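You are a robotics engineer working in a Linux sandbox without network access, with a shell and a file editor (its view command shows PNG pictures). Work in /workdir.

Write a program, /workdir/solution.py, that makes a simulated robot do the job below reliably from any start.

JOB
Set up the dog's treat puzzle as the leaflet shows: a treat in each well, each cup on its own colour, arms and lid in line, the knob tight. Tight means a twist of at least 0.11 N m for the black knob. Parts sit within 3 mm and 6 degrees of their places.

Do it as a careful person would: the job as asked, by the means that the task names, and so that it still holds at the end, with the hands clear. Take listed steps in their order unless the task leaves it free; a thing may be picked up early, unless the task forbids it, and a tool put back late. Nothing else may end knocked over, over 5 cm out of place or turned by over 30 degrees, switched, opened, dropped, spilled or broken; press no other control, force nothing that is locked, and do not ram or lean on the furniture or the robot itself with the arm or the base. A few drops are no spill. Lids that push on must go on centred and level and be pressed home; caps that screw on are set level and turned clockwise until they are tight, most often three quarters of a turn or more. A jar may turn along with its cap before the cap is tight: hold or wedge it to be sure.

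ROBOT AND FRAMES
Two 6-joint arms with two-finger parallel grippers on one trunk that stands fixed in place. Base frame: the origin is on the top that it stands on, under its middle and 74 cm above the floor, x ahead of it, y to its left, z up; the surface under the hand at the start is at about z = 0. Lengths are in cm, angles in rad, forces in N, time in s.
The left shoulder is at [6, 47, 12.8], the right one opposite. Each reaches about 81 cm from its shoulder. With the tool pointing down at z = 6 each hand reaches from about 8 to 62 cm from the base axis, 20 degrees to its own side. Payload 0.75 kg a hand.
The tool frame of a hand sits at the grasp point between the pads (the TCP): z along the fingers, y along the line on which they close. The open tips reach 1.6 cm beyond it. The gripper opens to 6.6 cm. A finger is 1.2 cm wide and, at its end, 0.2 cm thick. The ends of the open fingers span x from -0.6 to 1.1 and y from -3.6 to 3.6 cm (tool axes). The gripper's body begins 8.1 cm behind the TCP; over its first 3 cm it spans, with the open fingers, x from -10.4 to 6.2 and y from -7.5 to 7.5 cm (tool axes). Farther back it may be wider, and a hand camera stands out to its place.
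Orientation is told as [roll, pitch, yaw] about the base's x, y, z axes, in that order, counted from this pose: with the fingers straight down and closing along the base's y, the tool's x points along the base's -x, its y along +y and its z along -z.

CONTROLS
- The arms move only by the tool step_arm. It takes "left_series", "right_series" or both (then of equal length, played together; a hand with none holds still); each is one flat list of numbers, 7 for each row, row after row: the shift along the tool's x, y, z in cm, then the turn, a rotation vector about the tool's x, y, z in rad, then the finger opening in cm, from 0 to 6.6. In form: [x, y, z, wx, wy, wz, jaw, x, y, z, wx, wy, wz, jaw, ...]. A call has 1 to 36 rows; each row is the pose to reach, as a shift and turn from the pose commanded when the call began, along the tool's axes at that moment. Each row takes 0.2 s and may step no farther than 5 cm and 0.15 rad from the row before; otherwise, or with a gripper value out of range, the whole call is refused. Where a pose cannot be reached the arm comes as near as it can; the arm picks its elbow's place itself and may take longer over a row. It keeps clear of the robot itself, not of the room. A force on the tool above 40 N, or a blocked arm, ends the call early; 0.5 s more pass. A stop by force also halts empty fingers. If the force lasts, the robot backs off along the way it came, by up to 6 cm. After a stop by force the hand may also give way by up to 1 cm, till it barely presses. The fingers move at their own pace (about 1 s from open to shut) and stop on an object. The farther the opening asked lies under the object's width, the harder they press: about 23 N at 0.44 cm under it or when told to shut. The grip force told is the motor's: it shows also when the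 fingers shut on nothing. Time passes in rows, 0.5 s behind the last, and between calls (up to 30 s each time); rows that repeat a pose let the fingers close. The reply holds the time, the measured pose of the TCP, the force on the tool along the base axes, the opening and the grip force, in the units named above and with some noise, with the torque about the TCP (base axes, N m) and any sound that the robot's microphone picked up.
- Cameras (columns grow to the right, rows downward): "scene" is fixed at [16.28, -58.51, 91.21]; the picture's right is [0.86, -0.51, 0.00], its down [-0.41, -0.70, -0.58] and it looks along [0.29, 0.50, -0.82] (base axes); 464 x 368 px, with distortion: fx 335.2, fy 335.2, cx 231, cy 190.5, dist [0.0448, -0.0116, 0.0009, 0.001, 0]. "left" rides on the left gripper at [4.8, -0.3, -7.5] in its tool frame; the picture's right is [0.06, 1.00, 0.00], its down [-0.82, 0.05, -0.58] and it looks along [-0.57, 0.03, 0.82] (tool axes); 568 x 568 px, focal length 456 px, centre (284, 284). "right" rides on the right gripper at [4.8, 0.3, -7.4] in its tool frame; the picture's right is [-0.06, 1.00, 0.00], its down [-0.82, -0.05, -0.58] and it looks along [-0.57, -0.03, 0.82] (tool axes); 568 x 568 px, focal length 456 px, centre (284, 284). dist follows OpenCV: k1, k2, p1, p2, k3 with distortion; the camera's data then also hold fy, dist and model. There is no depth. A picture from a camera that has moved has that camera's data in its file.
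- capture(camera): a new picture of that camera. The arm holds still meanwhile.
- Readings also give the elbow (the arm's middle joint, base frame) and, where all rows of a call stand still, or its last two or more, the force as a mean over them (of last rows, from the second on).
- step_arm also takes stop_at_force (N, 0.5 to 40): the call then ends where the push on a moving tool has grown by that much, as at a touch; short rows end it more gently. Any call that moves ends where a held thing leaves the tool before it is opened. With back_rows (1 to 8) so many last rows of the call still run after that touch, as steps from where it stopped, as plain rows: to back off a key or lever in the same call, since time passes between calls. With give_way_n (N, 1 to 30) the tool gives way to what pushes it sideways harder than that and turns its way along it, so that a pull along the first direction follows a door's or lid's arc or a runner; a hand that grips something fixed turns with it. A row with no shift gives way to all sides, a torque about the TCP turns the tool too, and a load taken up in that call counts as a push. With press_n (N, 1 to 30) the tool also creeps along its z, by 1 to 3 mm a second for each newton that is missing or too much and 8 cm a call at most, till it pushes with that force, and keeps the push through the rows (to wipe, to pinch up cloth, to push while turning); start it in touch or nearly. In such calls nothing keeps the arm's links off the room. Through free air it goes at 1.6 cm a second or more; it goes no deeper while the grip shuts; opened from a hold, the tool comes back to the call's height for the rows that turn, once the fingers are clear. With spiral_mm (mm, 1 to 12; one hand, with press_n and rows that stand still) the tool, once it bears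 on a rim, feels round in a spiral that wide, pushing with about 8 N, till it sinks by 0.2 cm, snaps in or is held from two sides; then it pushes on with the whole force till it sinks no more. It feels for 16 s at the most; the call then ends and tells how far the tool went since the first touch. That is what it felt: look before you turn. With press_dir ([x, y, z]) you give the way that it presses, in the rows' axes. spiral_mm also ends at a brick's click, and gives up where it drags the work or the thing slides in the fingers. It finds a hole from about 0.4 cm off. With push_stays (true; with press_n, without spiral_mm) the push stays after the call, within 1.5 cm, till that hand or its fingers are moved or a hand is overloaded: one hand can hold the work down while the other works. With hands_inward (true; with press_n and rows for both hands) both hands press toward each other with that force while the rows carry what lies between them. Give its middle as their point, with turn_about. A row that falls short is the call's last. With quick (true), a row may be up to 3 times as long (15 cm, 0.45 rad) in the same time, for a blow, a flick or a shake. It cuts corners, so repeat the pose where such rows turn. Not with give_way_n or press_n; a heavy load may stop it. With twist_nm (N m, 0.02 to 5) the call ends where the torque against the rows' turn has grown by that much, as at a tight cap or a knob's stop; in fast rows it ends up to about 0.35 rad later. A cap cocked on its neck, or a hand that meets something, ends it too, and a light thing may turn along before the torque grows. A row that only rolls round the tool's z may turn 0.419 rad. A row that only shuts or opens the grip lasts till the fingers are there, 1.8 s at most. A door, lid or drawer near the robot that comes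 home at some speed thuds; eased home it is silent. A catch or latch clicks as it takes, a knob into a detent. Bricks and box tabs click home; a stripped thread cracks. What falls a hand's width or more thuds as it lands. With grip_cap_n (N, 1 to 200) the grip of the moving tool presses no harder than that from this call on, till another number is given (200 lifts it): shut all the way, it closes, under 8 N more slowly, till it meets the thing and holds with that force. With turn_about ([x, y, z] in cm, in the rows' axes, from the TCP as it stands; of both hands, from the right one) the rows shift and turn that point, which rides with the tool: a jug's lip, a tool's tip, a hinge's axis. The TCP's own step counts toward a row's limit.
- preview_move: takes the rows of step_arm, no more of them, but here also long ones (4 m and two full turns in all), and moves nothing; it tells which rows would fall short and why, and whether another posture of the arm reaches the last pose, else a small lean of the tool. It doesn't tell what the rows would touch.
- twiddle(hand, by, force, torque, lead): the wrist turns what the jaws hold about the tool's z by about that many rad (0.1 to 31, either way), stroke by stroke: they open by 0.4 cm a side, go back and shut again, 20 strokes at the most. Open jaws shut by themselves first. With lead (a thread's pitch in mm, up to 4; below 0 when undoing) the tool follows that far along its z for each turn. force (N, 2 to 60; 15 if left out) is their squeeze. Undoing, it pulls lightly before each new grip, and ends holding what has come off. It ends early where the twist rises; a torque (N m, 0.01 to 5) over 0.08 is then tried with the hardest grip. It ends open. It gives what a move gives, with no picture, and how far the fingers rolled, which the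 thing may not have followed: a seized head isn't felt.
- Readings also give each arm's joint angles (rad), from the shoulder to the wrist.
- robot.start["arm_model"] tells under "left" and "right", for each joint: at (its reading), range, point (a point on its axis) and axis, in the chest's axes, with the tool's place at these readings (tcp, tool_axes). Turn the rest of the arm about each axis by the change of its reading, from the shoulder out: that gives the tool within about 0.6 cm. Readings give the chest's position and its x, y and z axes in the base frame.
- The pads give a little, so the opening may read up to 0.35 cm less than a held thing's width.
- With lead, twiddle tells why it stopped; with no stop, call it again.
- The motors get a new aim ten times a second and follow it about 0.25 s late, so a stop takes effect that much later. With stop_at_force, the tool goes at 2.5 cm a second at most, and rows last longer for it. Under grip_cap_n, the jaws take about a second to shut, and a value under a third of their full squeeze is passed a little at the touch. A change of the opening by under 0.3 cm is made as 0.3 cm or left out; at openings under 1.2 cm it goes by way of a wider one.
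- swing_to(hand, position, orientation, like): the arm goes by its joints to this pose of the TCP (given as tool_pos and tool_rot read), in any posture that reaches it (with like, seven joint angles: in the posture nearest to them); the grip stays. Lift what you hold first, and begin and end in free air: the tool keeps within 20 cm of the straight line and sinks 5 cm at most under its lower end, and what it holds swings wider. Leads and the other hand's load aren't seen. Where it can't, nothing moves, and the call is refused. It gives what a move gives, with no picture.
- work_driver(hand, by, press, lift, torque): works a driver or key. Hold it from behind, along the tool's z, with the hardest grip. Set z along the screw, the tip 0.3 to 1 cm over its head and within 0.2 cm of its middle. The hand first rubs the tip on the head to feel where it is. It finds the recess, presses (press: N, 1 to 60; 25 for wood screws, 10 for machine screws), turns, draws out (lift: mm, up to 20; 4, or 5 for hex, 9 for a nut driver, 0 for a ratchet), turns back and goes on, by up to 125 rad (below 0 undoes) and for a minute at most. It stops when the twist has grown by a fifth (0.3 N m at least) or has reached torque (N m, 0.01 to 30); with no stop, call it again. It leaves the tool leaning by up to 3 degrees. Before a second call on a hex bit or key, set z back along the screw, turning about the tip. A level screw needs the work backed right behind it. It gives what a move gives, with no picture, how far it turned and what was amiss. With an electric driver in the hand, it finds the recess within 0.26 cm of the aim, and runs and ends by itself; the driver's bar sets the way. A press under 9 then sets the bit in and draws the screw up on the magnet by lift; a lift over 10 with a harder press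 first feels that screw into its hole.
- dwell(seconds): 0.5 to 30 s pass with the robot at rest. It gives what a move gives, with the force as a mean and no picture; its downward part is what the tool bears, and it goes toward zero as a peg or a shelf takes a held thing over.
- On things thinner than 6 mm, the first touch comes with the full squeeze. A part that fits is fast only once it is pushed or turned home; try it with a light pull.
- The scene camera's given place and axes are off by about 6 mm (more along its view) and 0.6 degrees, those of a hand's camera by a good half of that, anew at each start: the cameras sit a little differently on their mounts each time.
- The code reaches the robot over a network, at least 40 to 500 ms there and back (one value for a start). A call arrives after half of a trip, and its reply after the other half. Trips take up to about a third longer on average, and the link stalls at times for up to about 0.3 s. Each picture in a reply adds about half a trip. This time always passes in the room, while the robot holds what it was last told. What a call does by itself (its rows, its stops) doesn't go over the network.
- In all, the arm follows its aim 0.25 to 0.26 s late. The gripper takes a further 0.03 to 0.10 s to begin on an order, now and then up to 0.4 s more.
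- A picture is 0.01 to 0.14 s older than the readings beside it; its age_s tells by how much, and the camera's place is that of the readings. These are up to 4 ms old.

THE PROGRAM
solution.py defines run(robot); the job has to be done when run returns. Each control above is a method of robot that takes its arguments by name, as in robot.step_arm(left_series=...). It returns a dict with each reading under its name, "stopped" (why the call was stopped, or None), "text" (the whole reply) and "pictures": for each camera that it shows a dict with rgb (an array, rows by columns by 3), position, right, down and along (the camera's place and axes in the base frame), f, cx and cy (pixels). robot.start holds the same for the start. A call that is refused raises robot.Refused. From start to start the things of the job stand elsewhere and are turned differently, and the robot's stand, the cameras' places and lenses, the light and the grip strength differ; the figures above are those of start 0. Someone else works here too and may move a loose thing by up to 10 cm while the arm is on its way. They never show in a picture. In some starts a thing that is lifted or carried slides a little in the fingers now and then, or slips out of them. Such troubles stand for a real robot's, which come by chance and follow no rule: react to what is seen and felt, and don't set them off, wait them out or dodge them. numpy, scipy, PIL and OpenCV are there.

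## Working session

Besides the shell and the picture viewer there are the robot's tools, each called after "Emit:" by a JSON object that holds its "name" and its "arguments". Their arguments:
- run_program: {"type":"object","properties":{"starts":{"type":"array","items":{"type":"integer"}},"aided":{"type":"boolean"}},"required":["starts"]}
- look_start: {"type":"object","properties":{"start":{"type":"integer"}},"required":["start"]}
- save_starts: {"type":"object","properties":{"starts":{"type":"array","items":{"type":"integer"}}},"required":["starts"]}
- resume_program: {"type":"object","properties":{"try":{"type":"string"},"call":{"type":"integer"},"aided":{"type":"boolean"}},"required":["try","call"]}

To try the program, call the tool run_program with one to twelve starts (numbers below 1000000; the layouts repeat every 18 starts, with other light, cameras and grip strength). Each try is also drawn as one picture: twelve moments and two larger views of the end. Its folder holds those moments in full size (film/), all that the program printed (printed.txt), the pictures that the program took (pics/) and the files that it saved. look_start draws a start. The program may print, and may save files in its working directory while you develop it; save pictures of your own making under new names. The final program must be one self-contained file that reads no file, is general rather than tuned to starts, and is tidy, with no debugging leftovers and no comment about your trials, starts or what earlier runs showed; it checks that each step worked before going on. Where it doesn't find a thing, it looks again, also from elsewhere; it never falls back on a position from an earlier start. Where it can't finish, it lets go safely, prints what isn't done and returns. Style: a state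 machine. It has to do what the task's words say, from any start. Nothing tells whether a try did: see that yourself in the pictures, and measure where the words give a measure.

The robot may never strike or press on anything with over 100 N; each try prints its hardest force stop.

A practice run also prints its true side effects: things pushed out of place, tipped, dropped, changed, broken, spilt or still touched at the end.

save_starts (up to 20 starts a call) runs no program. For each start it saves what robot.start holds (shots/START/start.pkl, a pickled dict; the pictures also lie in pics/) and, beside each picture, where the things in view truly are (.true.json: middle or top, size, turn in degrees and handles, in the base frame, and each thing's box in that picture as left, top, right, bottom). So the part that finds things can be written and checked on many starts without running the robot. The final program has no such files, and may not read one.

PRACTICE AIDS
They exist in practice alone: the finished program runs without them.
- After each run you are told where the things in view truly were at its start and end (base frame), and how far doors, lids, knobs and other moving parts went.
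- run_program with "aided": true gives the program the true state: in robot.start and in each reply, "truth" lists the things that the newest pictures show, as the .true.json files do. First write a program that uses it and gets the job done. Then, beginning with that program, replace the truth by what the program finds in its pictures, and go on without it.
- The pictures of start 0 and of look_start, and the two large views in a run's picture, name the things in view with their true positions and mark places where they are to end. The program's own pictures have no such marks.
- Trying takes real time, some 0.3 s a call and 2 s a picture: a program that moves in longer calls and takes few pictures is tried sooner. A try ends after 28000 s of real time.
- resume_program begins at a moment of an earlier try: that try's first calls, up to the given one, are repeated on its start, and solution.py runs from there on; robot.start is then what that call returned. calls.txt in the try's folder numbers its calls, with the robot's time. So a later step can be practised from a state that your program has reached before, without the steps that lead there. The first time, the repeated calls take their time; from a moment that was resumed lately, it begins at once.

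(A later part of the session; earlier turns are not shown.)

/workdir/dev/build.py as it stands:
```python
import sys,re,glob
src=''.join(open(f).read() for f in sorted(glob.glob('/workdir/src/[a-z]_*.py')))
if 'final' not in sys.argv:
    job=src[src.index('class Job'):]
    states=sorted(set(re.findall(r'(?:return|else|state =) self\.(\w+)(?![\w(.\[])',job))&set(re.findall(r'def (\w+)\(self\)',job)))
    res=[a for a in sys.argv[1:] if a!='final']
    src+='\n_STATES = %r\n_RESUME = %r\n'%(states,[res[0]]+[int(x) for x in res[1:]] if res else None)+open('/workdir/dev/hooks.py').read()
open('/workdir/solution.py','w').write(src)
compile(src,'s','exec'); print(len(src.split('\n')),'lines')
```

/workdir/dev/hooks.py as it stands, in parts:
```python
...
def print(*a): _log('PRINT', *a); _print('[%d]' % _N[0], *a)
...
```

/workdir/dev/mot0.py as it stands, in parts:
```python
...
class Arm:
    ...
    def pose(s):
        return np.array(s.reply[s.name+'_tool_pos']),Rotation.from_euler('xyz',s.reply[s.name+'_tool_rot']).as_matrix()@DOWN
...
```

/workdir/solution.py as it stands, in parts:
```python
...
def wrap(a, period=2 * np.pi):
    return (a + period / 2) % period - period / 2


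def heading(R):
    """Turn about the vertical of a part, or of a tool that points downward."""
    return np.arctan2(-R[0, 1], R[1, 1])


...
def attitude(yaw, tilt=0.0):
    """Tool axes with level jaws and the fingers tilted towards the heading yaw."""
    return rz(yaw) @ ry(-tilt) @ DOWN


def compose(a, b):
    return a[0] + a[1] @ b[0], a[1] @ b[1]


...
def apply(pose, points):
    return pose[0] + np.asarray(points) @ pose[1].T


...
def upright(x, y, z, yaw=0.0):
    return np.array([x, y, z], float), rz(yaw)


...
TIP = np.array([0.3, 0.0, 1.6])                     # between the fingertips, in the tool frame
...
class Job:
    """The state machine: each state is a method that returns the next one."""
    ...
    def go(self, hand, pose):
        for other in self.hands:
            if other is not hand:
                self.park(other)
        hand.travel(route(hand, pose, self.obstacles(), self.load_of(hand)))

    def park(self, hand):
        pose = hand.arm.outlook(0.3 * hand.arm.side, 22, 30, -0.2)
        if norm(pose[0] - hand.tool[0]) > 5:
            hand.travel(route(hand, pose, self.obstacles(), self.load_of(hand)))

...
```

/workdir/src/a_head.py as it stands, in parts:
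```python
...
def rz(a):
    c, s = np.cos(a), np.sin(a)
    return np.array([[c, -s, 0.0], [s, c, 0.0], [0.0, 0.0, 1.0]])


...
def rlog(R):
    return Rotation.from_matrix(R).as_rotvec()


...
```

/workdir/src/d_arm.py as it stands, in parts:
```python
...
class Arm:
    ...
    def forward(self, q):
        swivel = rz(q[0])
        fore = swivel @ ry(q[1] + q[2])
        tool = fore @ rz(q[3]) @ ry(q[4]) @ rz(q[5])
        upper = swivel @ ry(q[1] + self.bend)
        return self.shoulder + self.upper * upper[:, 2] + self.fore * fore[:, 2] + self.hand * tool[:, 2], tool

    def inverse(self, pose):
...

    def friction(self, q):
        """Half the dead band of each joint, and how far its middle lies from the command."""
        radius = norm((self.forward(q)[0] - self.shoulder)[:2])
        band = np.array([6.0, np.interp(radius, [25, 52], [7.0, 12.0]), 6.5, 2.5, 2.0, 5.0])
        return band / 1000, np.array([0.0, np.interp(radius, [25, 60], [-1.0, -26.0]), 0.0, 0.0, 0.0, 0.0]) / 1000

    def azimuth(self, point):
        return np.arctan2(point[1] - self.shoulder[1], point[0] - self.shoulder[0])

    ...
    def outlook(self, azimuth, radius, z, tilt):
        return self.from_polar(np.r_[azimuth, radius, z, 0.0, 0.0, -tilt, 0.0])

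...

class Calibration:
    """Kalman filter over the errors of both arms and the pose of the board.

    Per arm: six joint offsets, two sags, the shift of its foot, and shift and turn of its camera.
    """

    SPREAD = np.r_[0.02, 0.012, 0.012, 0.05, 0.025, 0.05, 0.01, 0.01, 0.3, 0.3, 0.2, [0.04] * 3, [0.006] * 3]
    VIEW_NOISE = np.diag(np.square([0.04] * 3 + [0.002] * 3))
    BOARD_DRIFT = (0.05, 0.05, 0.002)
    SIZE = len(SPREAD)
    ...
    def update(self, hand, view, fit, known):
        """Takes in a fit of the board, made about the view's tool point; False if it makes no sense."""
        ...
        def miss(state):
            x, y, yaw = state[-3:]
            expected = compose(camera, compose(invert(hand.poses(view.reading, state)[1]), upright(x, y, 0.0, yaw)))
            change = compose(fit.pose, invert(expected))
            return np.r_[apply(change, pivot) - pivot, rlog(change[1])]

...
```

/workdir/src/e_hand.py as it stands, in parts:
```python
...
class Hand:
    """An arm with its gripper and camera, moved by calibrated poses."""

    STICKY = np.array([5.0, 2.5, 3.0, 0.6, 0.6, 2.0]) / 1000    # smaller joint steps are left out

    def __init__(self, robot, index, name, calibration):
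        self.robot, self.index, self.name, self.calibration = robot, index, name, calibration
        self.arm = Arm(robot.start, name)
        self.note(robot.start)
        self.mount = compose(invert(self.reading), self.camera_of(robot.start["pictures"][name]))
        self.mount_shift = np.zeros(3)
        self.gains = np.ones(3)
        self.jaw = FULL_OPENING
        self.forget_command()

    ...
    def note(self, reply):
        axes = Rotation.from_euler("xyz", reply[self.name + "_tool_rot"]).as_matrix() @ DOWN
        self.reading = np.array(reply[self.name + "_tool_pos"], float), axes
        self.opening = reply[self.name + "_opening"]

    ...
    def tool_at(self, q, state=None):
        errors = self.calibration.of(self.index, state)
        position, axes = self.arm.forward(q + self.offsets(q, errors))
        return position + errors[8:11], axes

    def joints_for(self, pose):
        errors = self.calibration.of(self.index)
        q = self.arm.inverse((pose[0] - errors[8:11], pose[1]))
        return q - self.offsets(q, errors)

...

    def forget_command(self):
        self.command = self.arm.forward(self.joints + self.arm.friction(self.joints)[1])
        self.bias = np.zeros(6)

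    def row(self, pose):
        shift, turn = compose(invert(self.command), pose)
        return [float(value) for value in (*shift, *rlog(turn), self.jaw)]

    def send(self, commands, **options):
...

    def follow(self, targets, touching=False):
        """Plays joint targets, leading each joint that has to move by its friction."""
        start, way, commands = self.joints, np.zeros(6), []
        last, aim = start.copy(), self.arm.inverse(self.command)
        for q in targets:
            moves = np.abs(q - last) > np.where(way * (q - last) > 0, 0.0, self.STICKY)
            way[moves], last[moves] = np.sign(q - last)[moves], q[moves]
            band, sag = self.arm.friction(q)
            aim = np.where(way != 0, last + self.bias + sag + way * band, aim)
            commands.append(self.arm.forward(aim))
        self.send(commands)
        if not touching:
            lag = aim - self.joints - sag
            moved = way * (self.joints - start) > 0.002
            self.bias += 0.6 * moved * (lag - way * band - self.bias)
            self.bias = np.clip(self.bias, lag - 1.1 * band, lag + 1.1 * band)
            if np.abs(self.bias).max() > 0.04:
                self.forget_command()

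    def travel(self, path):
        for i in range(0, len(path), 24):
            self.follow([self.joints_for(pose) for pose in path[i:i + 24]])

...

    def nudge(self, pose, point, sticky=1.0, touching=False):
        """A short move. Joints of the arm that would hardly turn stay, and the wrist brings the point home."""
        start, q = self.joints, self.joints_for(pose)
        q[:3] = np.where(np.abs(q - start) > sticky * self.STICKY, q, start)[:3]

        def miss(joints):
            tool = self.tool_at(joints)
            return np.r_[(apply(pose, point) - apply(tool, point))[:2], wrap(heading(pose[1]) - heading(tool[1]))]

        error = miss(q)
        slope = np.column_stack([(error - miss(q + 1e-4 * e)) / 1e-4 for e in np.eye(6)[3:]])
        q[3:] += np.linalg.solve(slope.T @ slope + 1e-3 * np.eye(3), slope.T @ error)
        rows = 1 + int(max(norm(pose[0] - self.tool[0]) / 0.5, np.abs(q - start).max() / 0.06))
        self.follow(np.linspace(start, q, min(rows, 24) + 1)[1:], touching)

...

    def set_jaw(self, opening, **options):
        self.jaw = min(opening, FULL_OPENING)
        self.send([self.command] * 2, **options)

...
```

```bash
cd /workdir && cat > dev/an2.py <<'E'
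import pickle,sys,numpy as np
exec(''.join(open('src/'+f).read() for f in ('a_head.py','b_parts.py','d_arm.py')))
np.set_printoptions(precision=1,suppress=True,linewidth=200)
O,model,ad=pickle.load(open('runs/010_start2/log.pkl','rb'))
arm=object.__new__(Arm); arm.__dict__.update(ad); print(ad)
for o in O:
    q=o['q'][[0,1,3,4,5,6]]; qi=arm.inverse(o['reading'])
    f=arm.forward(q)
    s=''
    if 'snap' in o: s=' snap %s %s'%((o['snap'][0]-f[0])*100,rlog(o['snap'][1]@f[1].T)*1000)
    print('%-12s'%o['tag'],'lag',((o['cmd']-q)*1000).round(0).astype(int),'q2 %.3f'%o['q'][2],'inv-q',((qi-q)*1000).round(0).astype(int),'pos',((o['reading'][0]-f[0])*100).round(0).astype(int),s)
E
python3 dev/an2.py
```

```text
{'shoulder': array([ 6. , 47. , 12.8]), 'upper': np.float64(30.592602046900165), 'fore': np.float64(29.997089858851307), 'hand': np.float64(19.97553253357717), 'bend': np.float64(0.1958064339747685), 'limits': array([[-3.1,  3.1],
       [-1.8,  1.2],
       [ 0. ,  3.1],
       [-3.1,  3.1],
       [-1.8,  2.2],
       [-3.1,  3.1]]), 'side': np.float64(1.0)}
55 0 1       lag [-1810   -45    14     4    -5     8] q2 0.000 inv-q [-1808     0     1     4    -2     9] pos [    0 -8663    -3]  snap [   -1.5 -8666.5    -2.6] [    5.4    -1.4 -1816.3]
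55 0 1       lag [-1810   -45    14     4    -5     8] q2 0.000 inv-q [-1808     0     1     4    -1     9] pos [   -1 -8663    -1]  snap [   -2.4 -8666.7    -0.5] [    5.3    -1.6 -1816.4]
55 0 1       lag [-1810   -44    13     4    -5     8] q2 0.000 inv-q [-1808     0     0     4    -1    10] pos [    0 -8661    -2]  snap [   -1.3 -8664.6     0.2] [    5.2    -2.  -1816.5]
55 0 1       lag [-1810   -44    13     4    -5     8] q2 0.000 inv-q [-1808    -3     5     4    -4    10] pos [   -1 -8661     1]  snap [   -3.1 -8663.7     3.3] [    5.3    -2.2 -1816.4]
55 0 1       lag [-1810   -42    13     4    -5     8] q2 0.000 inv-q [-1809    -1     3     4    -3     9] pos [   -4 -8663    -5] 
55 0 1       lag [-1810   -42    13     4    -5     8] q2 0.000 inv-q [-1809     0     2     4    -2     9] pos [   -4 -8663    -3] 
55 0 1       lag [-1810   -42    11     4    -5     8] q2 0.000 inv-q [-1809    -1     0     4    -2     9] pos [   -2 -8659     4] 
55 0 1       lag [-1810   -42    11     4    -5     8] q2 0.000 inv-q [-1809    -1     0     4    -1     9] pos [   -3 -8659     6] 
55 0.003 1   lag [-1807   -37    15     7   -12    11] q2 0.000 inv-q [-1808     1     0     4     0     9] pos [   -2 -8642    -4] 
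55 0.003 1   lag [-1802   -34    14    10    -6    16] q2 0.000 inv-q [-1804     0     2     4    -2    12] pos [   -2 -8643    -7] 
55 0.003 1   lag [-1798   -31     9    20    -9    21] q2 0.000 inv-q [-1802    -3     4    18    -2    17] pos [   -1 -8593     3] 
55 0.003 1   lag [-1793   -28     4    23     0    25] q2 0.000 inv-q [-1798    -1     2    18    -3    19] pos [    3 -8595     1] 
55 0.003 1   lag [-1788   -23     8    33    -7    30] q2 0.000 inv-q [-1795     1     1    32    -2    24] pos [   -4 -8554    -8] 
55 0.003 1   lag [-1780   -22     3    36     1    38] q2 0.000 inv-q [-1784    -3     5    31    -5    34] pos [   -2 -8528     2] 
55 0.003 1   lag [-1777   -19    -1    44     3    43] q2 0.000 inv-q [-1784    -2     4    42    -2    37] pos [   -3 -8505     0] 
55 0.003 1   lag [-1770   -14    -6    47     6    50] q2 0.000 inv-q [-1776     1     0    42     0    45] pos [    0 -8475    -3] 
55 0.003 1   lag [-1766   -17     3    53    -5    56] q2 0.000 inv-q [-1774     1    -1    48     0    51] pos [    2 -8447    -1] 
55 0.003 1   lag [-1757   -22    12    58    -8    63] q2 0.000 inv-q [-1762    -4     6    50    -5    59] pos [   -3 -8417     3] 
55 0.003 1   lag [-1753   -23    16    68    -6    67] q2 0.000 inv-q [-1760    -2     1    65    -1    63] pos [   -2 -8405     5] 
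55 0.003 1   lag [-1744   -20    13    71    -5    76] q2 0.000 inv-q [-1748    -2     5    65    -4    73] pos [   -3 -8356    -1] 
55 -0.003 1  lag [-1747   -25     9    68    -5    73] q2 0.000 inv-q [-1748    -3     3    65    -3    73] pos [   -2 -8351     7] 
55 -0.003 1  lag [-1750   -26    11    65    -4    70] q2 0.000 inv-q [-1748    -1     3    65    -1    73] pos [   -5 -8356    -6] 
55 -0.003 1  lag [-1755   -31    14    62    -9    63] q2 0.000 inv-q [-1752    -4     6    65    -4    67] pos [   -2 -8364     5] 
55 -0.003 1  lag [-1758   -34    15    52   -10    58] q2 0.000 inv-q [-1752    -3     4    51    -3    64] pos [   -4 -8385     5] 
55 -0.003 1  lag [-1765   -37     9    44    -3    52] q2 0.000 inv-q [-1760    -2     4    43    -3    57] pos [    1 -8430    -1] 
55 -0.003 1  lag [-1773   -40     7    41    -4    45] q2 0.000 inv-q [-1770    -2     2    43    -1    47] pos [    0 -8458     4] 
55 -0.003 1  lag [-1779   -39     5    36    -2    39] q2 0.000 inv-q [-1777    -1     3    38    -4    42] pos [   -1 -8492    -3] 
55 -0.003 1  lag [-1788   -40     6    33    -3    31] q2 0.000 inv-q [-1787     0     1    38     0    33] pos [    2 -8527     0] 
55 -0.003 1  lag [-1791   -36    -2    23     3    28] q2 0.000 inv-q [-1787     0     2    22    -1    32] pos [    2 -8544    -5] 
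55 -0.003 1  lag [-1797   -39     0    18    -4    21] q2 0.000 inv-q [-1793     0    -1    20    -1    24] pos [    5 -8558     0] 
55 -0.003 1  lag [-1800   -42     4     8    -3    16] q2 0.000 inv-q [-1794    -1     2     7     0    21] pos [   -1 -8587     0] 
55 -0.003 1  lag [-1807   -44     6     4    -6    10] q2 0.000 inv-q [-1801     0     0     3     1    13] pos [    2 -8613     0] 
55 -0.003 1  lag [-1815   -40     2    -3    -1     2] q2 0.000 inv-q [-1811    -2     2    -4    -1     4] pos [    1 -8663     2] 
55 -0.003 1  lag [-1820   -36    -6    -7     5    -1] q2 0.000 inv-q [-1815    -1     2    -7    -1     4] pos [    2 -8678     0] 
55 0.01 1    lag [-1808   -24   -18     3     8    10] q2 0.000 inv-q [-1812    -3     6    -6    -5     5] pos [   -1 -8642    -2] 
55 0.01 1    lag [-1793   -14   -14    32     6    27] q2 0.000 inv-q [-1801    -2     3    32    -3    18] pos [    4 -8558     3] 
55 0.01 1    lag [-1767    -9   -15    45     7    51] q2 0.000 inv-q [-1770     2    -3    39     1    48] pos [    2 -8439    -3] 
55 0.01 1    lag [-1748   -11    -7    66     3    70] q2 0.000 inv-q [-1753     1     1    61    -1    66] pos [   -3 -8352   -10] 
55 0.01 1    lag [-1728   -12   -10    88     5    91] q2 0.000 inv-q [-1732    -1     2    83     0    88] pos [   -2 -8240    -1] 
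55 -0.01 1   lag [-1738   -22     7    71    -9    81] q2 0.000 inv-q [-1732    -1     3    71    -2    86] pos [    0 -8266    -2] 
55 -0.01 1   lag [-1762   -34     4    56    -3    58] q2 0.000 inv-q [-1759     0    -1    60     1    62] pos [    3 -8389     2] 
55 -0.01 1   lag [-1780   -38     0    32     1    40] q2 0.000 inv-q [-1776     0     1    32    -1    44] pos [    1 -8491    -3] 
55 -0.01 1   lag [-1801   -47    10    13    -9    19] q2 0.000 inv-q [-1798     0    -3    14     2    24] pos [    3 -8589     7] 
55 -0.01 1   lag [-1821   -43     5    -6    -2    -1] q2 0.000 inv-q [-1819    -4     6    -3    -4     3] pos [   -2 -8693     5] 
55 0 1       lag [-1821   -36    -9    -7     9    -1] q2 0.000 inv-q [-1819    -2     3    -6    -2     3] pos [   -5 -8694     5]  snap [   -8.  -8697.5     5.8] [   -7.1    -2.6 -1822.1]
55 0 1       lag [-1821   -34    -9    -7     9    -1] q2 0.000 inv-q [-1819    -1     4    -6    -2     3] pos [   -7 -8694    -4]  snap [  -10.  -8696.6    -3.1] [   -7.2    -0.6 -1822.1]
55 0 1       lag [-1821   -34   -11    -7    10    -1] q2 0.000 inv-q [-1819    -4     6    -6    -4     2] pos [   -7 -8693     5]  snap [   -9.8 -8695.9     6.2] [   -7.2    -2.5 -1822.2]
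42 0 1       lag [-1789     1    -8     8     2    -1] q2 0.000 inv-q [-1794    -1     0     7    -2     1] pos [    4 -6482     3]  snap [    2.7 -6483.5     3.2] [    8.8    -2.3 -1796.9]
42 0 1       lag [-1789     1    -8     8     2    -1] q2 0.000 inv-q [-1793     0    -1     6     0     2] pos [    4 -6481     0]  snap [    2.5 -6482.9    -0.1] [    8.9    -1.4 -1796.7]
42 0 1       lag [-1789     1    -8     8     2    -1] q2 0.000 inv-q [-1793     0     1     6    -1     2] pos [    4 -6479    -2]  snap [    2.3 -6481.5    -2.4] [    9.     -0.8 -1796.5]
42 0 1       lag [-1787    -1    -8     8     2    -1] q2 0.000 inv-q [-1790    -2     2     6    -2     3] pos [   -1 -6471     3]  snap [   -2.4 -6476.1     3.7] [    8.8    -2.6 -1794.3]
42 0 1       lag [-1787    -1    -9     8     2    -3] q2 0.000 inv-q [-1790    -2     2     6    -3     1] pos [    0 -6467     3] 
42 0 1       lag [-1787    -1    -9     8     2    -3] q2 0.000 inv-q [-1790    -1     0     6    -1     1] pos [    0 -6467     2] 
42 0 1       lag [-1787    -1    -9     8     4    -3] q2 0.000 inv-q [-1790    -1     1     6     0     1] pos [   -2 -6469     0] 
42 0 1       lag [-1787    -1    -9     8     4    -3] q2 0.000 inv-q [-1790     0     0     6     0     1] pos [   -1 -6473    -2] 
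42 0.003 1   lag [-1784    -1   -12    13     3     0] q2 0.000 inv-q [-1790     1     0    10    -1     0] pos [    0 -6457    -5] 
42 0.003 1   lag [-1776    -3   -15    18     6     3] q2 0.000 inv-q [-1781     0    -1    14     0     0] pos [    0 -6427     1] 
42 0.003 1   lag [-1773     0   -18    26     9     8] q2 0.000 inv-q [-1780     1     0    24    -1     2] pos [    0 -6413    -5] 
42 0.003 1   lag [-1765     1   -21    31    12    12] q2 0.000 inv-q [-1770     1     0    27     0     7] pos [    0 -6384    -4] 
42 0.003 1   lag [-1757    -8   -14    34     3    21] q2 0.000 inv-q [-1759    -1     1    29    -2    16] pos [    3 -6358     0] 
42 0.003 1   lag [-1752    -7   -13    37     6    25] q2 0.000 inv-q [-1756     0     1    29    -1    18] pos [   -1 -6365    -4] 
42 0.003 1   lag [-1745    -6   -15    43     6    39] q2 0.000 inv-q [-1749    -1     2    35    -2    41] pos [   -2 -6331    -1] 
42 0.003 1   lag [-1739    -5   -18    50     5    44] q2 0.000 inv-q [-1742    -1     0    42    -2    44] pos [    1 -6297     4] 
42 0.003 1   lag [-1734    -7   -14    56     3    47] q2 0.000 inv-q [-1739     0     1    49    -2    45] pos [    0 -6292    -3] 
42 0.003 1   lag [-1729    -7   -17    66     6    51] q2 0.000 inv-q [-1734    -2     1    63    -2    48] pos [    2 -6261     3] 
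42 0.003 1   lag [-1721    -6   -18    71     7    60] q2 0.000 inv-q [-1724     0    -1    64     0    58] pos [   -1 -6234     2] 
42 0.003 1   lag [-1715    -7   -16    76     5    64] q2 0.000 inv-q [-1718     0     2    71    -3    61] pos [    3 -6214    -3] 
42 -0.003 1  lag [-1718   -10   -13    73    -2    61] q2 0.000 inv-q [-1717     1    -1    71    -1    61] pos [    6 -6204    -1] 
42 -0.003 1  lag [-1721   -14    -8    70    -5    58] q2 0.000 inv-q [-1717    -1     2    71    -3    61] pos [    4 -6210    -1] 
42 -0.003 1  lag [-1727   -17    -5    67    -8    52] q2 0.000 inv-q [-1725    -1     0    71    -2    56] pos [    0 -6232     2] 
42 -0.003 1  lag [-1732   -20    -2    59     2    49] q2 0.000 inv-q [-1727    -1     0    60     1    55] pos [    2 -6288     6] 
42 -0.003 1  lag [-1738   -22     1    56    -1    44] q2 0.000 inv-q [-1733    -1     1    60    -2    52] pos [    3 -6306    -2] 
42 -0.003 1  lag [-1743   -25     4    46    -1    41] q2 0.000 inv-q [-1737    -1     1    46     0    52] pos [    2 -6341     0] 
42 -0.003 1  lag [-1750   -28     7    43    -4    36] q2 0.000 inv-q [-1745    -1     1    46     0    46] pos [   -2 -6363    -1] 
42 -0.003 1  lag [-1756   -29    -1    34     5    23] q2 0.000 inv-q [-1752    -1     0    36    -2    25] pos [    5 -6387     5] 
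42 -0.003 1  lag [-1763   -27    -3    31     2    15] q2 0.000 inv-q [-1760     0     0    36    -2    17] pos [    7 -6388     2] 
42 -0.003 1  lag [-1769   -28     0    27    -1     8] q2 0.000 inv-q [-1766     0     0    31    -1    11] pos [    0 -6409    -2] 
42 -0.003 1  lag [-1772   -29     2    17     2     5] q2 0.000 inv-q [-1766     0     0    16     0    10] pos [   -3 -6442     0] 
42 -0.003 1  lag [-1779   -32     5    12     0     0] q2 0.000 inv-q [-1774    -2     3    14    -1     6] pos [   -2 -6464    -1] 
42 -0.003 1  lag [-1787   -30     2     7     2    -8] q2 0.000 inv-q [-1785    -2     1    10    -3    -4] pos [    0 -6493     3] 
42 -0.003 1  lag [-1795   -31     5     2    -1   -12] q2 0.000 inv-q [-1793     0     0     7    -2    -8] pos [    6 -6519    -2] 
42 0.01 1    lag [-1780   -21    -6    12     9     1] q2 0.000 inv-q [-1784    -1     1     7    -2    -1] pos [    4 -6489     1] 
42 0.01 1    lag [-1763   -11   -15    35     7    14] q2 0.000 inv-q [-1769    -1     0    33    -1     6] pos [    5 -6389     4] 
42 0.01 1    lag [-1735    -6   -18    50    12    40] q2 0.000 inv-q [-1735     0     1    43    -2    37] pos [   -2 -6296    -2] 
42 0.01 1    lag [-1722    -7   -17    74    10    57] q2 0.000 inv-q [-1728    -1     1    70    -2    49] pos [    1 -6250     1] 
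42 0.01 1    lag [-1703    -6   -13    96     6    71] q2 0.000 inv-q [-1711     0     0    94     0    59] pos [   -3 -6190    -1] 
42 -0.01 1   lag [-1713   -17    -2    79     1    61] q2 0.000 inv-q [-1711    -1     1    80    -2    60] pos [   -3 -6227     0] 
42 -0.01 1   lag [-1735   -27     8    60    -5    44] q2 0.000 inv-q [-1735     0     0    63     0    45] pos [   -1 -6327    -1] 
42 -0.01 1   lag [-1754   -34     6    40     0    27] q2 0.000 inv-q [-1753     0    -1    43     0    31] pos [    1 -6398     2] 
42 -0.01 1   lag [-1773   -32     6    18     1    11] q2 0.000 inv-q [-1771     0     1    19     0    19] pos [   -4 -6464    -4] 
42 -0.01 1   lag [-1795   -33     7     2    -2   -16] q2 0.000 inv-q [-1793     0     0     6     0   -14] pos [    4 -6524     0] 
42 0 1       lag [-1795   -33     7     2    -2   -16] q2 0.000 inv-q [-1793     0     0     6    -1   -14] pos [    3 -6523     0]  snap [   -0.9 -6525.1     1.1] [    8.9    -0.3 -1780. ]
42 0 1       lag [-1795   -33     7     2    -2   -16] q2 0.000 inv-q [-1793    -1     1     6     0   -14] pos [    1 -6523     1]  snap [   -1.9 -6524.2     2.2] [    8.8    -0.4 -1780. ]
42 0 1       lag [-1795   -31     5     2    -2   -16] q2 0.000 inv-q [-1794     1    -1     6     0   -14] pos [    4 -6519    -1]  snap [   -0.5 -6520.      0.6] [    8.8    -0.6 -1780.1]
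```

```bash
cd /workdir && cat > dev/an2.py <<'E'
import pickle,sys,numpy as np
exec(''.join(open('src/'+f).read() for f in ('a_head.py','b_parts.py','d_arm.py')))
np.set_printoptions(precision=1,suppress=True,linewidth=200)
O,model,ad=pickle.load(open('runs/010_start2/log.pkl','rb'))
arm=object.__new__(Arm); arm.__dict__.update(ad)
print(np.array(model['left']['axis']).round(2).tolist())
last=None
for o in O:
    q=o['q'][[0,1,3,4,5,6]]*[-1,1,1,-1,1,-1]; qi=arm.inverse(o['reading'])
    c=arm.forward(o['cmd']); rd=o['reading']
    d=rz(-q[0])@(c[0]-rd[0])
    if last is not None: print('%-11s'%o['tag'],'lag',((o['cmd']-q)*1000).round(0).astype(int),'dq',((q-last)/0.001534).round(0).astype(int),'miss(r,t,z)',(d*100).round(0).astype(int))
    last=q
E
python3 dev/an2.py | sed -n '1,42p;52,90p'
```

```text
[[0.0, 0.0, -1.0], [0.82, 0.57, 0.0], [0.0, 0.0, 0.0], [0.82, 0.57, 0.0], [-0.54, 0.8, -0.27], [0.83, 0.56, -0.0], [0.02, -0.02, 1.0]]
55 0 1      lag [ -2 -45  14   0  -5  -2] dq [0 0 0 0 0 0] miss(r,t,z) [-18 -12 205]
55 0 1      lag [ -2 -44  13   0  -5  -2] dq [ 0 -1  1  0  0  0] miss(r,t,z) [-17 -12 203]
55 0 1      lag [ -2 -44  13   0  -5  -2] dq [0 0 0 0 0 0] miss(r,t,z) [-17 -12 200]
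55 0 1      lag [ -2 -42  13   0  -5  -2] dq [ 0 -1  0  0  0  0] miss(r,t,z) [-16  -8 195]
55 0 1      lag [ -2 -42  13   0  -5  -2] dq [0 0 0 0 0 0] miss(r,t,z) [-16  -8 193]
55 0 1      lag [ -2 -42  11   0  -5  -2] dq [0 0 1 0 0 0] miss(r,t,z) [-15  -9 192]
55 0 1      lag [ -2 -42  11   0  -5  -2] dq [0 0 0 0 0 0] miss(r,t,z) [-15  -8 190]
55 0.003 1  lag [  1 -37  15   3 -12   1] dq [ 0 -1 -5  0  7  0] miss(r,t,z) [ -5  12 161]
55 0.003 1  lag [  2 -34  14   6  -6   2] dq [ 1  0 -1  0 -2  1] miss(r,t,z) [-14  23 150]
55 0.003 1  lag [  4 -31   9   2  -9   3] dq [1 0 1 5 4 1] miss(r,t,z) [  1  24 139]
55 0.003 1  lag [  5 -28   4   5   0   5] dq [ 1  0  1  0 -4  1] miss(r,t,z) [-12  33 139]
55 0.003 1  lag [  6 -23   8   1  -7   6] dq [ 1 -1 -5  5  7  1] miss(r,t,z) [ -3  39 109]
55 0.003 1  lag [  4 -22   3   4   1   4] dq [ 3  1  1  0 -3  3] miss(r,t,z) [ -9  31 108]
55 0.003 1  lag [  7 -19  -1   2   3   5] dq [0 0 1 3 1 1] miss(r,t,z) [ -2  41 106]
55 0.003 1  lag [  6 -14  -6   5   6   4] dq [ 3 -1  1  0  0  3] miss(r,t,z) [-4 41 96]
55 0.003 1  lag [  8 -17   3   5  -5   4] dq [ 1  4 -8  2  9  2] miss(r,t,z) [ 2 50 84]
55 0.003 1  lag [  5 -22  12   6  -8   3] dq [ 4  5 -8  1  4  3] miss(r,t,z) [-6 42 81]
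55 0.003 1  lag [  7 -23  16   2  -6   5] dq [ 1  3 -5  5  1  1] miss(r,t,z) [-16  43  72]
55 0.003 1  lag [  4 -20  13   5  -5   2] dq [4 0 0 0 1 4] miss(r,t,z) [-12  33  71]
55 -0.003 1 lag [  1 -25   9   2  -5  -1] dq [ 0  1  5  0 -2  0] miss(r,t,z) [ -8  12 102]
55 -0.003 1 lag [ -2 -26  11  -1  -4  -4] dq [ 0 -1  1  0 -3  0] miss(r,t,z) [ -8 -11 115]
55 -0.003 1 lag [ -3 -31  14  -4  -9  -3] dq [-1  1  0  0  1 -3] miss(r,t,z) [ -5 -24 122]
55 -0.003 1 lag [ -6 -34  15   0 -10  -4] dq [ 0  0  1 -5 -1 -1] miss(r,t,z) [ -6 -30 135]
55 -0.003 1 lag [ -5 -37   9   2  -3  -4] dq [-3  0  6 -3 -7 -2] miss(r,t,z) [-10 -27 176]
55 -0.003 1 lag [ -3 -40   7  -1  -4  -3] dq [-3  0  3  0 -1 -3] miss(r,t,z) [ -4 -22 193]
55 -0.003 1 lag [ -3 -39   5  -2  -2  -3] dq [-2 -3  3 -1 -3 -2] miss(r,t,z) [ -9 -19 201]
55 -0.003 1 lag [  0 -40   6  -5  -3  -1] dq [-4 -1  1  0 -1 -3] miss(r,t,z) [ -5 -15 200]
55 -0.003 1 lag [ -3 -36  -2  -1   3  -4] dq [ 0 -5  7 -5 -6  0] miss(r,t,z) [ -5 -24 208]
55 -0.003 1 lag [ -3 -39   0  -2  -4  -3] dq [-2  0  1 -1  3 -3] miss(r,t,z) [  1 -26 212]
55 -0.003 1 lag [ -6 -42   4   2  -3  -4] dq [ 0  0 -1 -5 -3 -1] miss(r,t,z) [ -1 -32 218]
55 -0.003 1 lag [ -5 -44   6   0  -6  -4] dq [-3 -1  1 -1  0 -2] miss(r,t,z) [ -1 -33 222]
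55 -0.003 1 lag [ -3 -40   2   1  -1  -2] dq [-3 -5  5 -3 -5 -3] miss(r,t,z) [ -4 -20 211]
55 -0.003 1 lag [ -4 -36  -6  -1   5  -5] dq [-1 -5  7 -1 -6  0] miss(r,t,z) [ -3 -29 214]
55 0.01 1   lag [  4 -24 -18   9   8   4] dq [ 1 -1  1  0  5  1] miss(r,t,z) [ 11  40 186]
55 0.01 1   lag [  9 -14 -14   0   6   7] dq [ 3  0 -9 12  8  5] miss(r,t,z) [  8  43 114]
55 0.01 1   lag [  3  -9 -15   7   7   3] dq [10  3 -6  2  6  9] miss(r,t,z) [ 7 28 95]
55 0.01 1   lag [  4 -11  -7   6   3   4] dq [  6   8 -12   7   9   6] miss(r,t,z) [ 5 35 90]
55 0.01 1   lag [  4 -12 -10   4   5   3] dq [ 7  7 -5  8  5  7] miss(r,t,z) [ 9 28 95]
55 -0.01 1  lag [ -6 -22   7   1  -9  -7] dq [ 0  0 -5 -5  3  0] miss(r,t,z) [  6 -33 100]
55 -0.01 1  lag [ -2 -34   4  -4  -3  -4] dq [ -9   1   8  -3 -10  -8] miss(r,t,z) [  0 -27 171]
55 -0.01 1  lag [ -4 -38   0   0   1  -6] dq [-5 -4  9 -9 -9 -5] miss(r,t,z) [ -4 -25 210]
42 0 1      lag [ 3 -1 -9  2  2 -3] dq [ 0  0  1  0  0 -1] miss(r,t,z) [18 18 24]
42 0 1      lag [ 3 -1 -9  2  2 -3] dq [0 0 0 0 0 0] miss(r,t,z) [18 18 25]
42 0 1      lag [ 3 -1 -9  2  4 -3] dq [ 0  0  0  0 -1  0] miss(r,t,z) [19 17 27]
42 0 1      lag [ 3 -1 -9  2  4 -3] dq [0 0 0 0 0 0] miss(r,t,z) [16 19 29]
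42 0.003 1  lag [  6  -1 -12   3   3   0] dq [0 2 0 1 3 0] miss(r,t,z) [25 33 41]
42 0.003 1  lag [  4  -3 -15   4   6   3] dq [3 3 0 1 0 0] miss(r,t,z) [26 27 53]
42 0.003 1  lag [  7   0 -18   2   9   4] dq [0 0 0 3 0 1] miss(r,t,z) [29 34 54]
42 0.003 1  lag [  5   1 -21   3  12   6] dq [3 1 0 1 0 1] miss(r,t,z) [31 29 58]
42 0.003 1  lag [  3  -8 -14   6   3   3] dq [ 3  8 -7  0  8  4] miss(r,t,z) [31 22 70]
42 0.003 1  lag [  4  -7 -13   9   6   5] dq [ 1  1 -3  0  0  1] miss(r,t,z) [24 35 68]
42 0.003 1  lag [  3  -6 -15   9   6  -3] dq [ 3  1 -1  2  2  7] miss(r,t,z) [30 31 67]
42 0.003 1  lag [  3  -5 -18   8   5  -2] dq [2 1 0 3 3 1] miss(r,t,z) [35 30 66]
42 0.003 1  lag [  4  -7 -14   8   3   1] dq [ 1  3 -5  2  3  0] miss(r,t,z) [30 34 70]
42 0.003 1  lag [  5  -7 -17   4   6   3] dq [1 2 0 5 0 1] miss(r,t,z) [33 28 72]
42 0.003 1  lag [  3  -6 -18   5   7   0] dq [ 3  1 -1  1  1  4] miss(r,t,z) [33 26 72]
42 0.003 1  lag [  3  -7 -16   6   5   2] dq [ 2  3 -3  1  3  1] miss(r,t,z) [32 22 76]
42 -0.003 1 lag [  0 -10 -13   3  -2  -1] dq [0 0 0 0 3 0] miss(r,t,z) [34  3 76]
42 -0.003 1 lag [ -3 -14  -8   0  -5  -4] dq [ 0  1 -1  0  0  0] miss(r,t,z) [ 30 -16  79]
42 -0.003 1 lag [ -3 -17  -5  -3  -8  -4] dq [-2  0  0  0  0 -2] miss(r,t,z) [ 26 -15  80]
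42 -0.003 1 lag [ -4 -20  -2  -1   2  -7] dq [-1  0  0 -3 -8  0] miss(r,t,z) [  2 -22  81]
42 -0.003 1 lag [ -4 -22   1  -4  -1  -8] dq [-2 -1  0  0  0 -1] miss(r,t,z) [ -2 -27  88]
42 -0.003 1 lag [ -5 -25   4   0  -1 -11] dq [-1  0  0 -5 -2  0] miss(r,t,z) [ -8 -25  91]
42 -0.003 1 lag [ -4 -28   7  -3  -4 -12] dq [-3  0  0  0  0 -1] miss(r,t,z) [ -7 -23  95]
42 -0.003 1 lag [ -4 -29  -1   0   5  -5] dq [-2 -1  7 -4 -8 -7] miss(r,t,z) [-10 -20 117]
42 -0.003 1 lag [ -3 -27  -3  -3   2  -3] dq [-3 -3  3  0  0 -3] miss(r,t,z) [  0 -23 117]
42 -0.003 1 lag [ -3 -28   0  -5  -1  -2] dq [-2 -1  0 -1  0 -3] miss(r,t,z) [  0 -20 116]
42 -0.003 1 lag [ -6 -29   2  -1   2  -5] dq [ 0 -1  1 -5 -4  0] miss(r,t,z) [-12 -22 112]
42 -0.003 1 lag [ -5 -32   5  -2   0  -6] dq [-3  0  0 -1 -1 -1] miss(r,t,z) [-10 -25 117]
42 -0.003 1 lag [ -3 -30   2  -3   2  -4] dq [-3 -3  4 -1 -3 -3] miss(r,t,z) [-14 -15 114]
42 -0.003 1 lag [ -1 -31   5  -4  -1  -6] dq [-3 -1  0 -1  0 -1] miss(r,t,z) [-16 -16 114]
42 0.01 1   lag [  4 -21  -6   6   9   1] dq [3 0 1 0 0 2] miss(r,t,z) [ -4  26 101]
42 0.01 1   lag [  7 -11 -15   3   7   8] dq [ 5  0 -1  8  8  2] miss(r,t,z) [22 33 83]
42 0.01 1   lag [ -1  -6 -18   8  12   2] dq [12  3 -5  3  3 10] miss(r,t,z) [25 16 76]
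42 0.01 1   lag [  6  -7 -17   4  10   5] dq [ 2  7 -7  9  8  5] miss(r,t,z) [26 32 75]
42 0.01 1   lag [  7  -6 -13   2   6  11] dq [ 6  6 -9  8  9  3] miss(r,t,z) [22 38 61]
42 -0.01 1  lag [ -3 -17  -2  -1   1   1] dq [ 0  1 -1 -5 -3  0] miss(r,t,z) [  2 -10  74]
42 -0.01 1  lag [ -1 -27   8  -2  -5  -2] dq [-8  0  0 -6 -3 -5] miss(r,t,z) [-13  -6  88]
42 -0.01 1  lag [ -2 -34   6  -2   0  -5] dq [ -6  -2   8  -7 -10  -5] miss(r,t,z) [-21 -10 121]
42 -0.01 1  lag [ -3 -32   6   0   1  -9] dq [-6 -8  7 -8 -7 -4] miss(r,t,z) [-16  -8 118]
```

```bash
cd /workdir && python3 - <<'E'
import re
s=open('src/d_arm.py').read()
old=s[s.index("    def friction(self, q):"):s.index("    def azimuth(self, point):")]
s=s.replace(old,'')
s=s.replace('''class Calibration:
''','''class Friction:
    """Kalman filter over how far an arm's joints trail their command.

    Per joint: the middle of its dead band, and the band's width as a share of the usual.
    """

    SLIP = np.array([2.0, 3.0, 3.0, 2.5, 2.5, 2.5]) / 1000
    SPREAD = np.array([4.0, 12.0, 8.0, 4.0, 5.0, 4.0]) / 1000

    def __init__(self, arm):
        self.arm = arm
        self.state = np.r_[np.zeros(6), np.ones(6)]
        self.cov = np.diag(np.r_[self.SPREAD, [0.3] * 6] ** 2)

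    def usual(self, q):
        """Middle and half width of the dead bands; both grow with the arm's reach."""
        radius = norm((self.arm.forward(q)[0] - self.arm.shoulder)[:2])
        middle = [0.0, np.interp(radius, [25, 60], [-1.0, -28.0]), 0.0, 0.0, 0.0, 0.0]
        band = [4.5, np.interp(radius, [25, 52], [7.0, 12.0]), 7.5, 3.0, 3.5, 4.5]
        return np.array(middle) / 1000, np.array(band) / 1000

    def lag(self, q, way):
        middle, band = self.usual(q)
        return middle + self.state[:6] + way * band * self.state[6:]

    def reset(self):
        self.state[:6], self.cov[:6], self.cov[:, :6] = 0.0, 0.0, 0.0
        self.cov[:6, :6] = np.diag(2 * self.SPREAD) ** 2

    def learn(self, start, q, aim, way):
        """Takes in a move from start to q, which drove the joints the given ways towards aim."""
        self.cov[:6, :6] += np.diag(self.SPREAD ** 2 * (0.01 + norm(q - start) ** 2))
        surprise = aim - q - self.lag(q, way)
        driven = (way != 0) & ((way * (q - start) > 0.002) | (way * surprise > 0))
        wrist = self.arm.forward(q)[0] - self.arm.shoulder
        stretch = 0.04 / (self.arm.upper * np.sin(max(q[2] - self.arm.bend, 0.2) / 2))
        play = stretch * np.array([0.0, -0.5, 1.0, 0.0, -0.5, 0.0])
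        noise = (np.diag(self.SLIP ** 2) + np.outer(play, play))[np.ix_(driven, driven)]
        slope = np.c_[np.eye(6), np.diag(way * self.usual(q)[1])][driven]
        gain = self.cov @ slope.T @ np.linalg.inv(slope @ self.cov @ slope.T + noise)
        self.state += gain @ surprise[driven]
        self.state[6:] = np.clip(self.state[6:], 0.3, 2.5)
        self.cov -= gain @ slope @ self.cov


class Calibration:
''').replace("        wrist = self.arm.forward(q)[0] - self.arm.shoulder\n","")
open('src/d_arm.py','w').write(s)
s=open('src/e_hand.py').read()
a=s.index("    def forget_command(self):"); b=s.index("    def row(self, pose):")
s=s[:a]+'''    def forget_command(self):
        self.friction.reset()
        self.command = self.arm.forward(self.joints + self.friction.lag(self.joints, 0.0))

'''+s[b:]
s=s.replace("        self.note(robot.start)\n","        self.friction = Friction(self.arm)\n        self.note(robot.start)\n")
a=s.index("    def follow(self"); b=s.index("    def travel(self")
s=s[:a]+'''    def follow(self, targets, touching=False):
        """Plays joint targets, leading each joint that has to move by its friction."""
        start, way, commands = self.joints, np.zeros(6), []
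        last, aim = start.copy(), self.arm.inverse(self.command)
        for q in targets:
            moves = np.abs(q - last) > np.where(way * (q - last) > 0, 0.0, self.STICKY)
            way[moves], last[moves] = np.sign(q - last)[moves], q[moves]
            aim = np.where(way != 0, last + self.friction.lag(q, way), aim)
            commands.append(self.arm.forward(aim))
        self.send(commands + commands[-1:] * self.HOLD)
        if not touching:
            self.friction.learn(start, self.joints, aim, way)
            if np.abs(self.friction.state[:6]).max() > 0.05:
                self.forget_command()

'''+s[b:]
a=s.index("    def nudge(self"); b=s.index("    def set_jaw(self")
s=s[:a]+'''    def nudge(self, pose, point, height=0.0, touching=False):
        """A short move that brings a point of the tool to where it is at a pose.

        The wrist makes up for small misses alone, as the big joints move in jerks.
        """
        start, q, goal = self.joints, self.joints_for(pose), apply(pose, point)

        def miss(joints):
            tool = self.tool_at(joints)
            return np.r_[(goal - apply(tool, point))[:2], wrap(heading(pose[1]) - heading(tool[1]))]

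        def by_wrist(stay):
            joints = np.where(np.r_[stay, [False] * 3], start, q)
            error = miss(joints)
            slope = np.column_stack([(error - miss(joints + 1e-4 * e)) / 1e-4 for e in np.eye(6)[3:]])
            return joints + np.r_[np.zeros(3), np.linalg.solve(slope.T @ slope + 1e-3 * np.eye(3), slope.T @ error)]

        for stay in ((True, True, True), (False, True, True), (True, False, False), (False, False, False)):
            end = by_wrist(stay)
            tool = self.tool_at(end)
            if norm(rlog(pose[1].T @ tool[1])) < self.LEAN and (not stay[1] or abs(goal - apply(tool, point))[2] < height):
                break
        rows = 1 + int(max(norm(pose[0] - self.tool[0]) / 0.5, np.abs(end - start).max() / 0.06))
        self.follow(np.linspace(start, end, min(rows, 24) + 1)[1:], touching)

    def settle(self, pose, point, tolerance=0.06, height=0.2):
        """Nudges until a point of the tool is where it would be at the pose; tells how far off it stays."""
        for tries_left in range(7, -1, -1):
            miss = apply(pose, point) - apply(self.tool, point)
            turn = norm(rlog(pose[1].T @ self.tool[1]))
            if not tries_left or (norm(miss[:2]) < tolerance and abs(miss[2]) < height and turn < 1.5 * self.LEAN):
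                return norm(miss[:2])
            self.nudge(pose, point, height)

'''+s[b:]
s=s.replace("    STICKY = np.array([5.0, 2.5, 3.0, 0.6, 0.6, 2.0]) / 1000    # smaller joint steps are left out\n","    STICKY = np.array([2.0, 2.0, 2.0, 1.2, 1.2, 3.0]) / 1000    # smaller joint steps are left out\n    LEAN = 0.02\n    HOLD = 0\n")
open('src/e_hand.py','w').write(s)
E
cat > dev/exp3.py <<'E'
import pickle
def run(robot):
    job=Job(robot); out=[]; rng=np.random.default_rng(1)
    for h in job.hands: job.park(h)
    point=TIP
    for h in job.hands:
        nn=[0]; f=h.follow
        def g(*a,f=f,**k): nn[0]+=1; return f(*a,**k)
        h.follow=g
        for rep in range(2):
          for hold in (0,1):
            h.HOLD=hold
            for r,tilt,z in ((55.5,0,13),(36,0,13),(50,0,13),(58,.24,13)):
                az=-(0.9 if r>40 else 0.3)*h.arm.side+rng.normal()*.03
                P=lambda dz: compose(upright(*h.arm.outlook(az,r,z+3+dz,0)[0],az+yaw),(np.zeros(3),attitude(0,tilt)))
                yaw=rng.normal()*.4
                job.go(h,h.arm.outlook(az+0.5*h.arm.side,40,22,0)); job.go(h,P(1.5)); rec=[]
                def m(dz): rec.append(rz(-az)@(apply(P(dz),point)-apply(h.tool,point)))
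                h.nudge(P(0),point); m(0)
                n=nn[0]; h.settle(P(-1),point,0.06,0.25); m(-1); n=nn[0]-n
                for dz in (-2,-3.2,-4): h.nudge(P(dz),point,touching=True); m(dz)
                out.append((h.name,hold,r,tilt,n,np.array(rec),h.friction.state.copy()))
        job.park(h)
    pickle.dump(out,open('log.pkl','wb'))
E
python3 dev/build.py final && cat dev/exp3.py >> solution.py
```

```text
1497 lines
```

Emit:
{"name": "run_program", "arguments": {"starts": [2,4]}}

```text
start 2: the program ran to its end; ended at 644 s after 344 calls; force stops 0; side effects: none; picture: runs/011_start2/film.png
truly, at the start (base frame, cm): puzzle board middle [35.0, 0.0, 5.2], turned -90.0 degrees; yellow puzzle cup middle [13.1, -9.9, 1.9], turned -77.0 degrees; blue puzzle cup middle [20.2, -17.9, 1.9], turned 120.0 degrees; green puzzle cup middle [30.2, -21.0, 1.9], turned 87.0 degrees; white spacer middle [50.2, 32.7, 0.5], turned -5.0 degrees; orange puzzle arm middle [42.5, 26.6, 1.2], turned -85.0 degrees; teal puzzle arm middle [25.9, 25.2, 1.2], turned 162.0 degrees; purple puzzle lid middle [20.7, 44.0, 0.6], turned 54.0 degrees; round dog treat middle [40.5, -24.6, 1.2], turned -90.0 degrees; round dog treat middle [40.2, -29.8, 1.2], turned -90.0 degrees; round dog treat middle [40.2, -34.9, 1.2], turned -90.0 degrees; round dog treat middle [40.0, -40.5, 1.2], turned -90.0 degrees; round dog treat middle [46.0, -24.1, 1.2], turned -90.0 degrees; round dog treat middle [45.5, -29.9, 1.2], turned -90.0 degrees; round dog treat middle [46.0, -35.2, 1.2], turned -90.0 degrees; round dog treat middle [45.9, -40.8, 1.2], turned -90.0 degrees
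truly, at the end (base frame, cm): puzzle board middle [35.0, 0.0, 5.2], turned -90.0 degrees; red puzzle cup middle [24.0, -53.9, 1.9], turned 122.0 degrees; yellow puzzle cup middle [13.1, -9.9, 1.9], turned -77.0 degrees; blue puzzle cup middle [20.2, -17.9, 1.9], turned 120.0 degrees; green puzzle cup middle [30.2, -21.0, 1.9], turned 87.0 degrees; white spacer middle [50.2, 32.7, 0.5], turned -5.0 degrees; orange puzzle arm middle [42.5, 26.6, 1.2], turned -85.0 degrees; teal puzzle arm middle [25.9, 25.2, 1.2], turned 162.0 degrees; purple puzzle lid middle [20.7, 44.0, 0.6], turned 54.0 degrees; round dog treat middle [40.5, -24.6, 1.2], turned -90.0 degrees; round dog treat middle [40.2, -29.8, 1.2], turned -90.0 degrees; round dog treat middle [40.2, -34.9, 1.2], turned -90.0 degrees; round dog treat middle [40.0, -40.5, 1.2], turned -90.0 degrees; round dog treat middle [46.0, -24.1, 1.2], turned -90.0 degrees; round dog treat middle [45.5, -29.9, 1.2], turned -90.0 degrees; round dog treat middle [46.0, -35.2, 1.2], turned -90.0 degrees

start 4: the program ran to its end; ended at 593 s after 312 calls; force stops 0; side effects: none; picture: runs/011_start4/film.png
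truly, at the start (base frame, cm): puzzle board middle [34.2, -3.1, 5.2], turned 5.0 degrees; red puzzle cup middle [34.6, -54.2, 1.9], turned 28.0 degrees; yellow puzzle cup middle [27.9, -24.0, 1.9], turned -69.0 degrees; blue puzzle cup middle [57.6, -29.8, 1.9], turned -129.0 degrees; green puzzle cup middle [15.4, -34.1, 1.9], turned -140.0 degrees; white spacer middle [28.6, 31.2, 0.5], turned 113.0 degrees; orange puzzle arm middle [30.3, 18.6, 1.2], turned -97.0 degrees; teal puzzle arm middle [34.7, 49.4, 1.2], turned 38.0 degrees; purple puzzle lid middle [50.8, 37.5, 0.6], turned 121.0 degrees; round dog treat middle [39.0, -28.4, 1.2], turned -82.0 degrees; round dog treat middle [39.4, -33.6, 1.2], turned -82.0 degrees; round dog treat middle [40.2, -38.7, 1.2], turned -82.0 degrees; round dog treat middle [40.8, -44.3, 1.2], turned -82.0 degrees; round dog treat middle [44.3, -27.2, 1.2], turned -82.0 degrees; round dog treat middle [44.7, -33.0, 1.2], turned -82.0 degrees; round dog treat middle [45.9, -38.1, 1.2], turned -82.0 degrees
truly, at the end (base frame, cm): puzzle board middle [34.2, -3.1, 5.2], turned 5.0 degrees; red puzzle cup middle [34.6, -54.2, 1.9], turned 28.0 degrees; yellow puzzle cup middle [27.9, -24.0, 1.9], turned -69.0 degrees; blue puzzle cup middle [57.6, -29.8, 1.9], turned -129.0 degrees; white spacer middle [28.6, 31.2, 0.5], turned 113.0 degrees; orange puzzle arm middle [30.3, 18.6, 1.2], turned -97.0 degrees; teal puzzle arm middle [34.7, 49.4, 1.2], turned 38.0 degrees; purple puzzle lid middle [50.8, 37.5, 0.6], turned 121.0 degrees; round dog treat middle [39.0, -28.4, 1.2], turned -82.0 degrees; round dog treat middle [40.2, -38.7, 1.2], turned -82.0 degrees; round dog treat middle [40.8, -44.3, 1.2], turned -82.0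 degrees; round dog treat middle [44.3, -27.2, 1.2], turned -82.0 degrees; round dog treat middle [44.7, -33.0, 1.2], turned -82.0 degrees; black knob middle [35.3, 33.2, 1.4], turned -78.0 degrees; steel treat tray middle [42.6, -35.9, 0.5], turned -82.0 degrees; dog treat tin middle [65.0, -54.0, 6.5], turned -115.0 degrees
```

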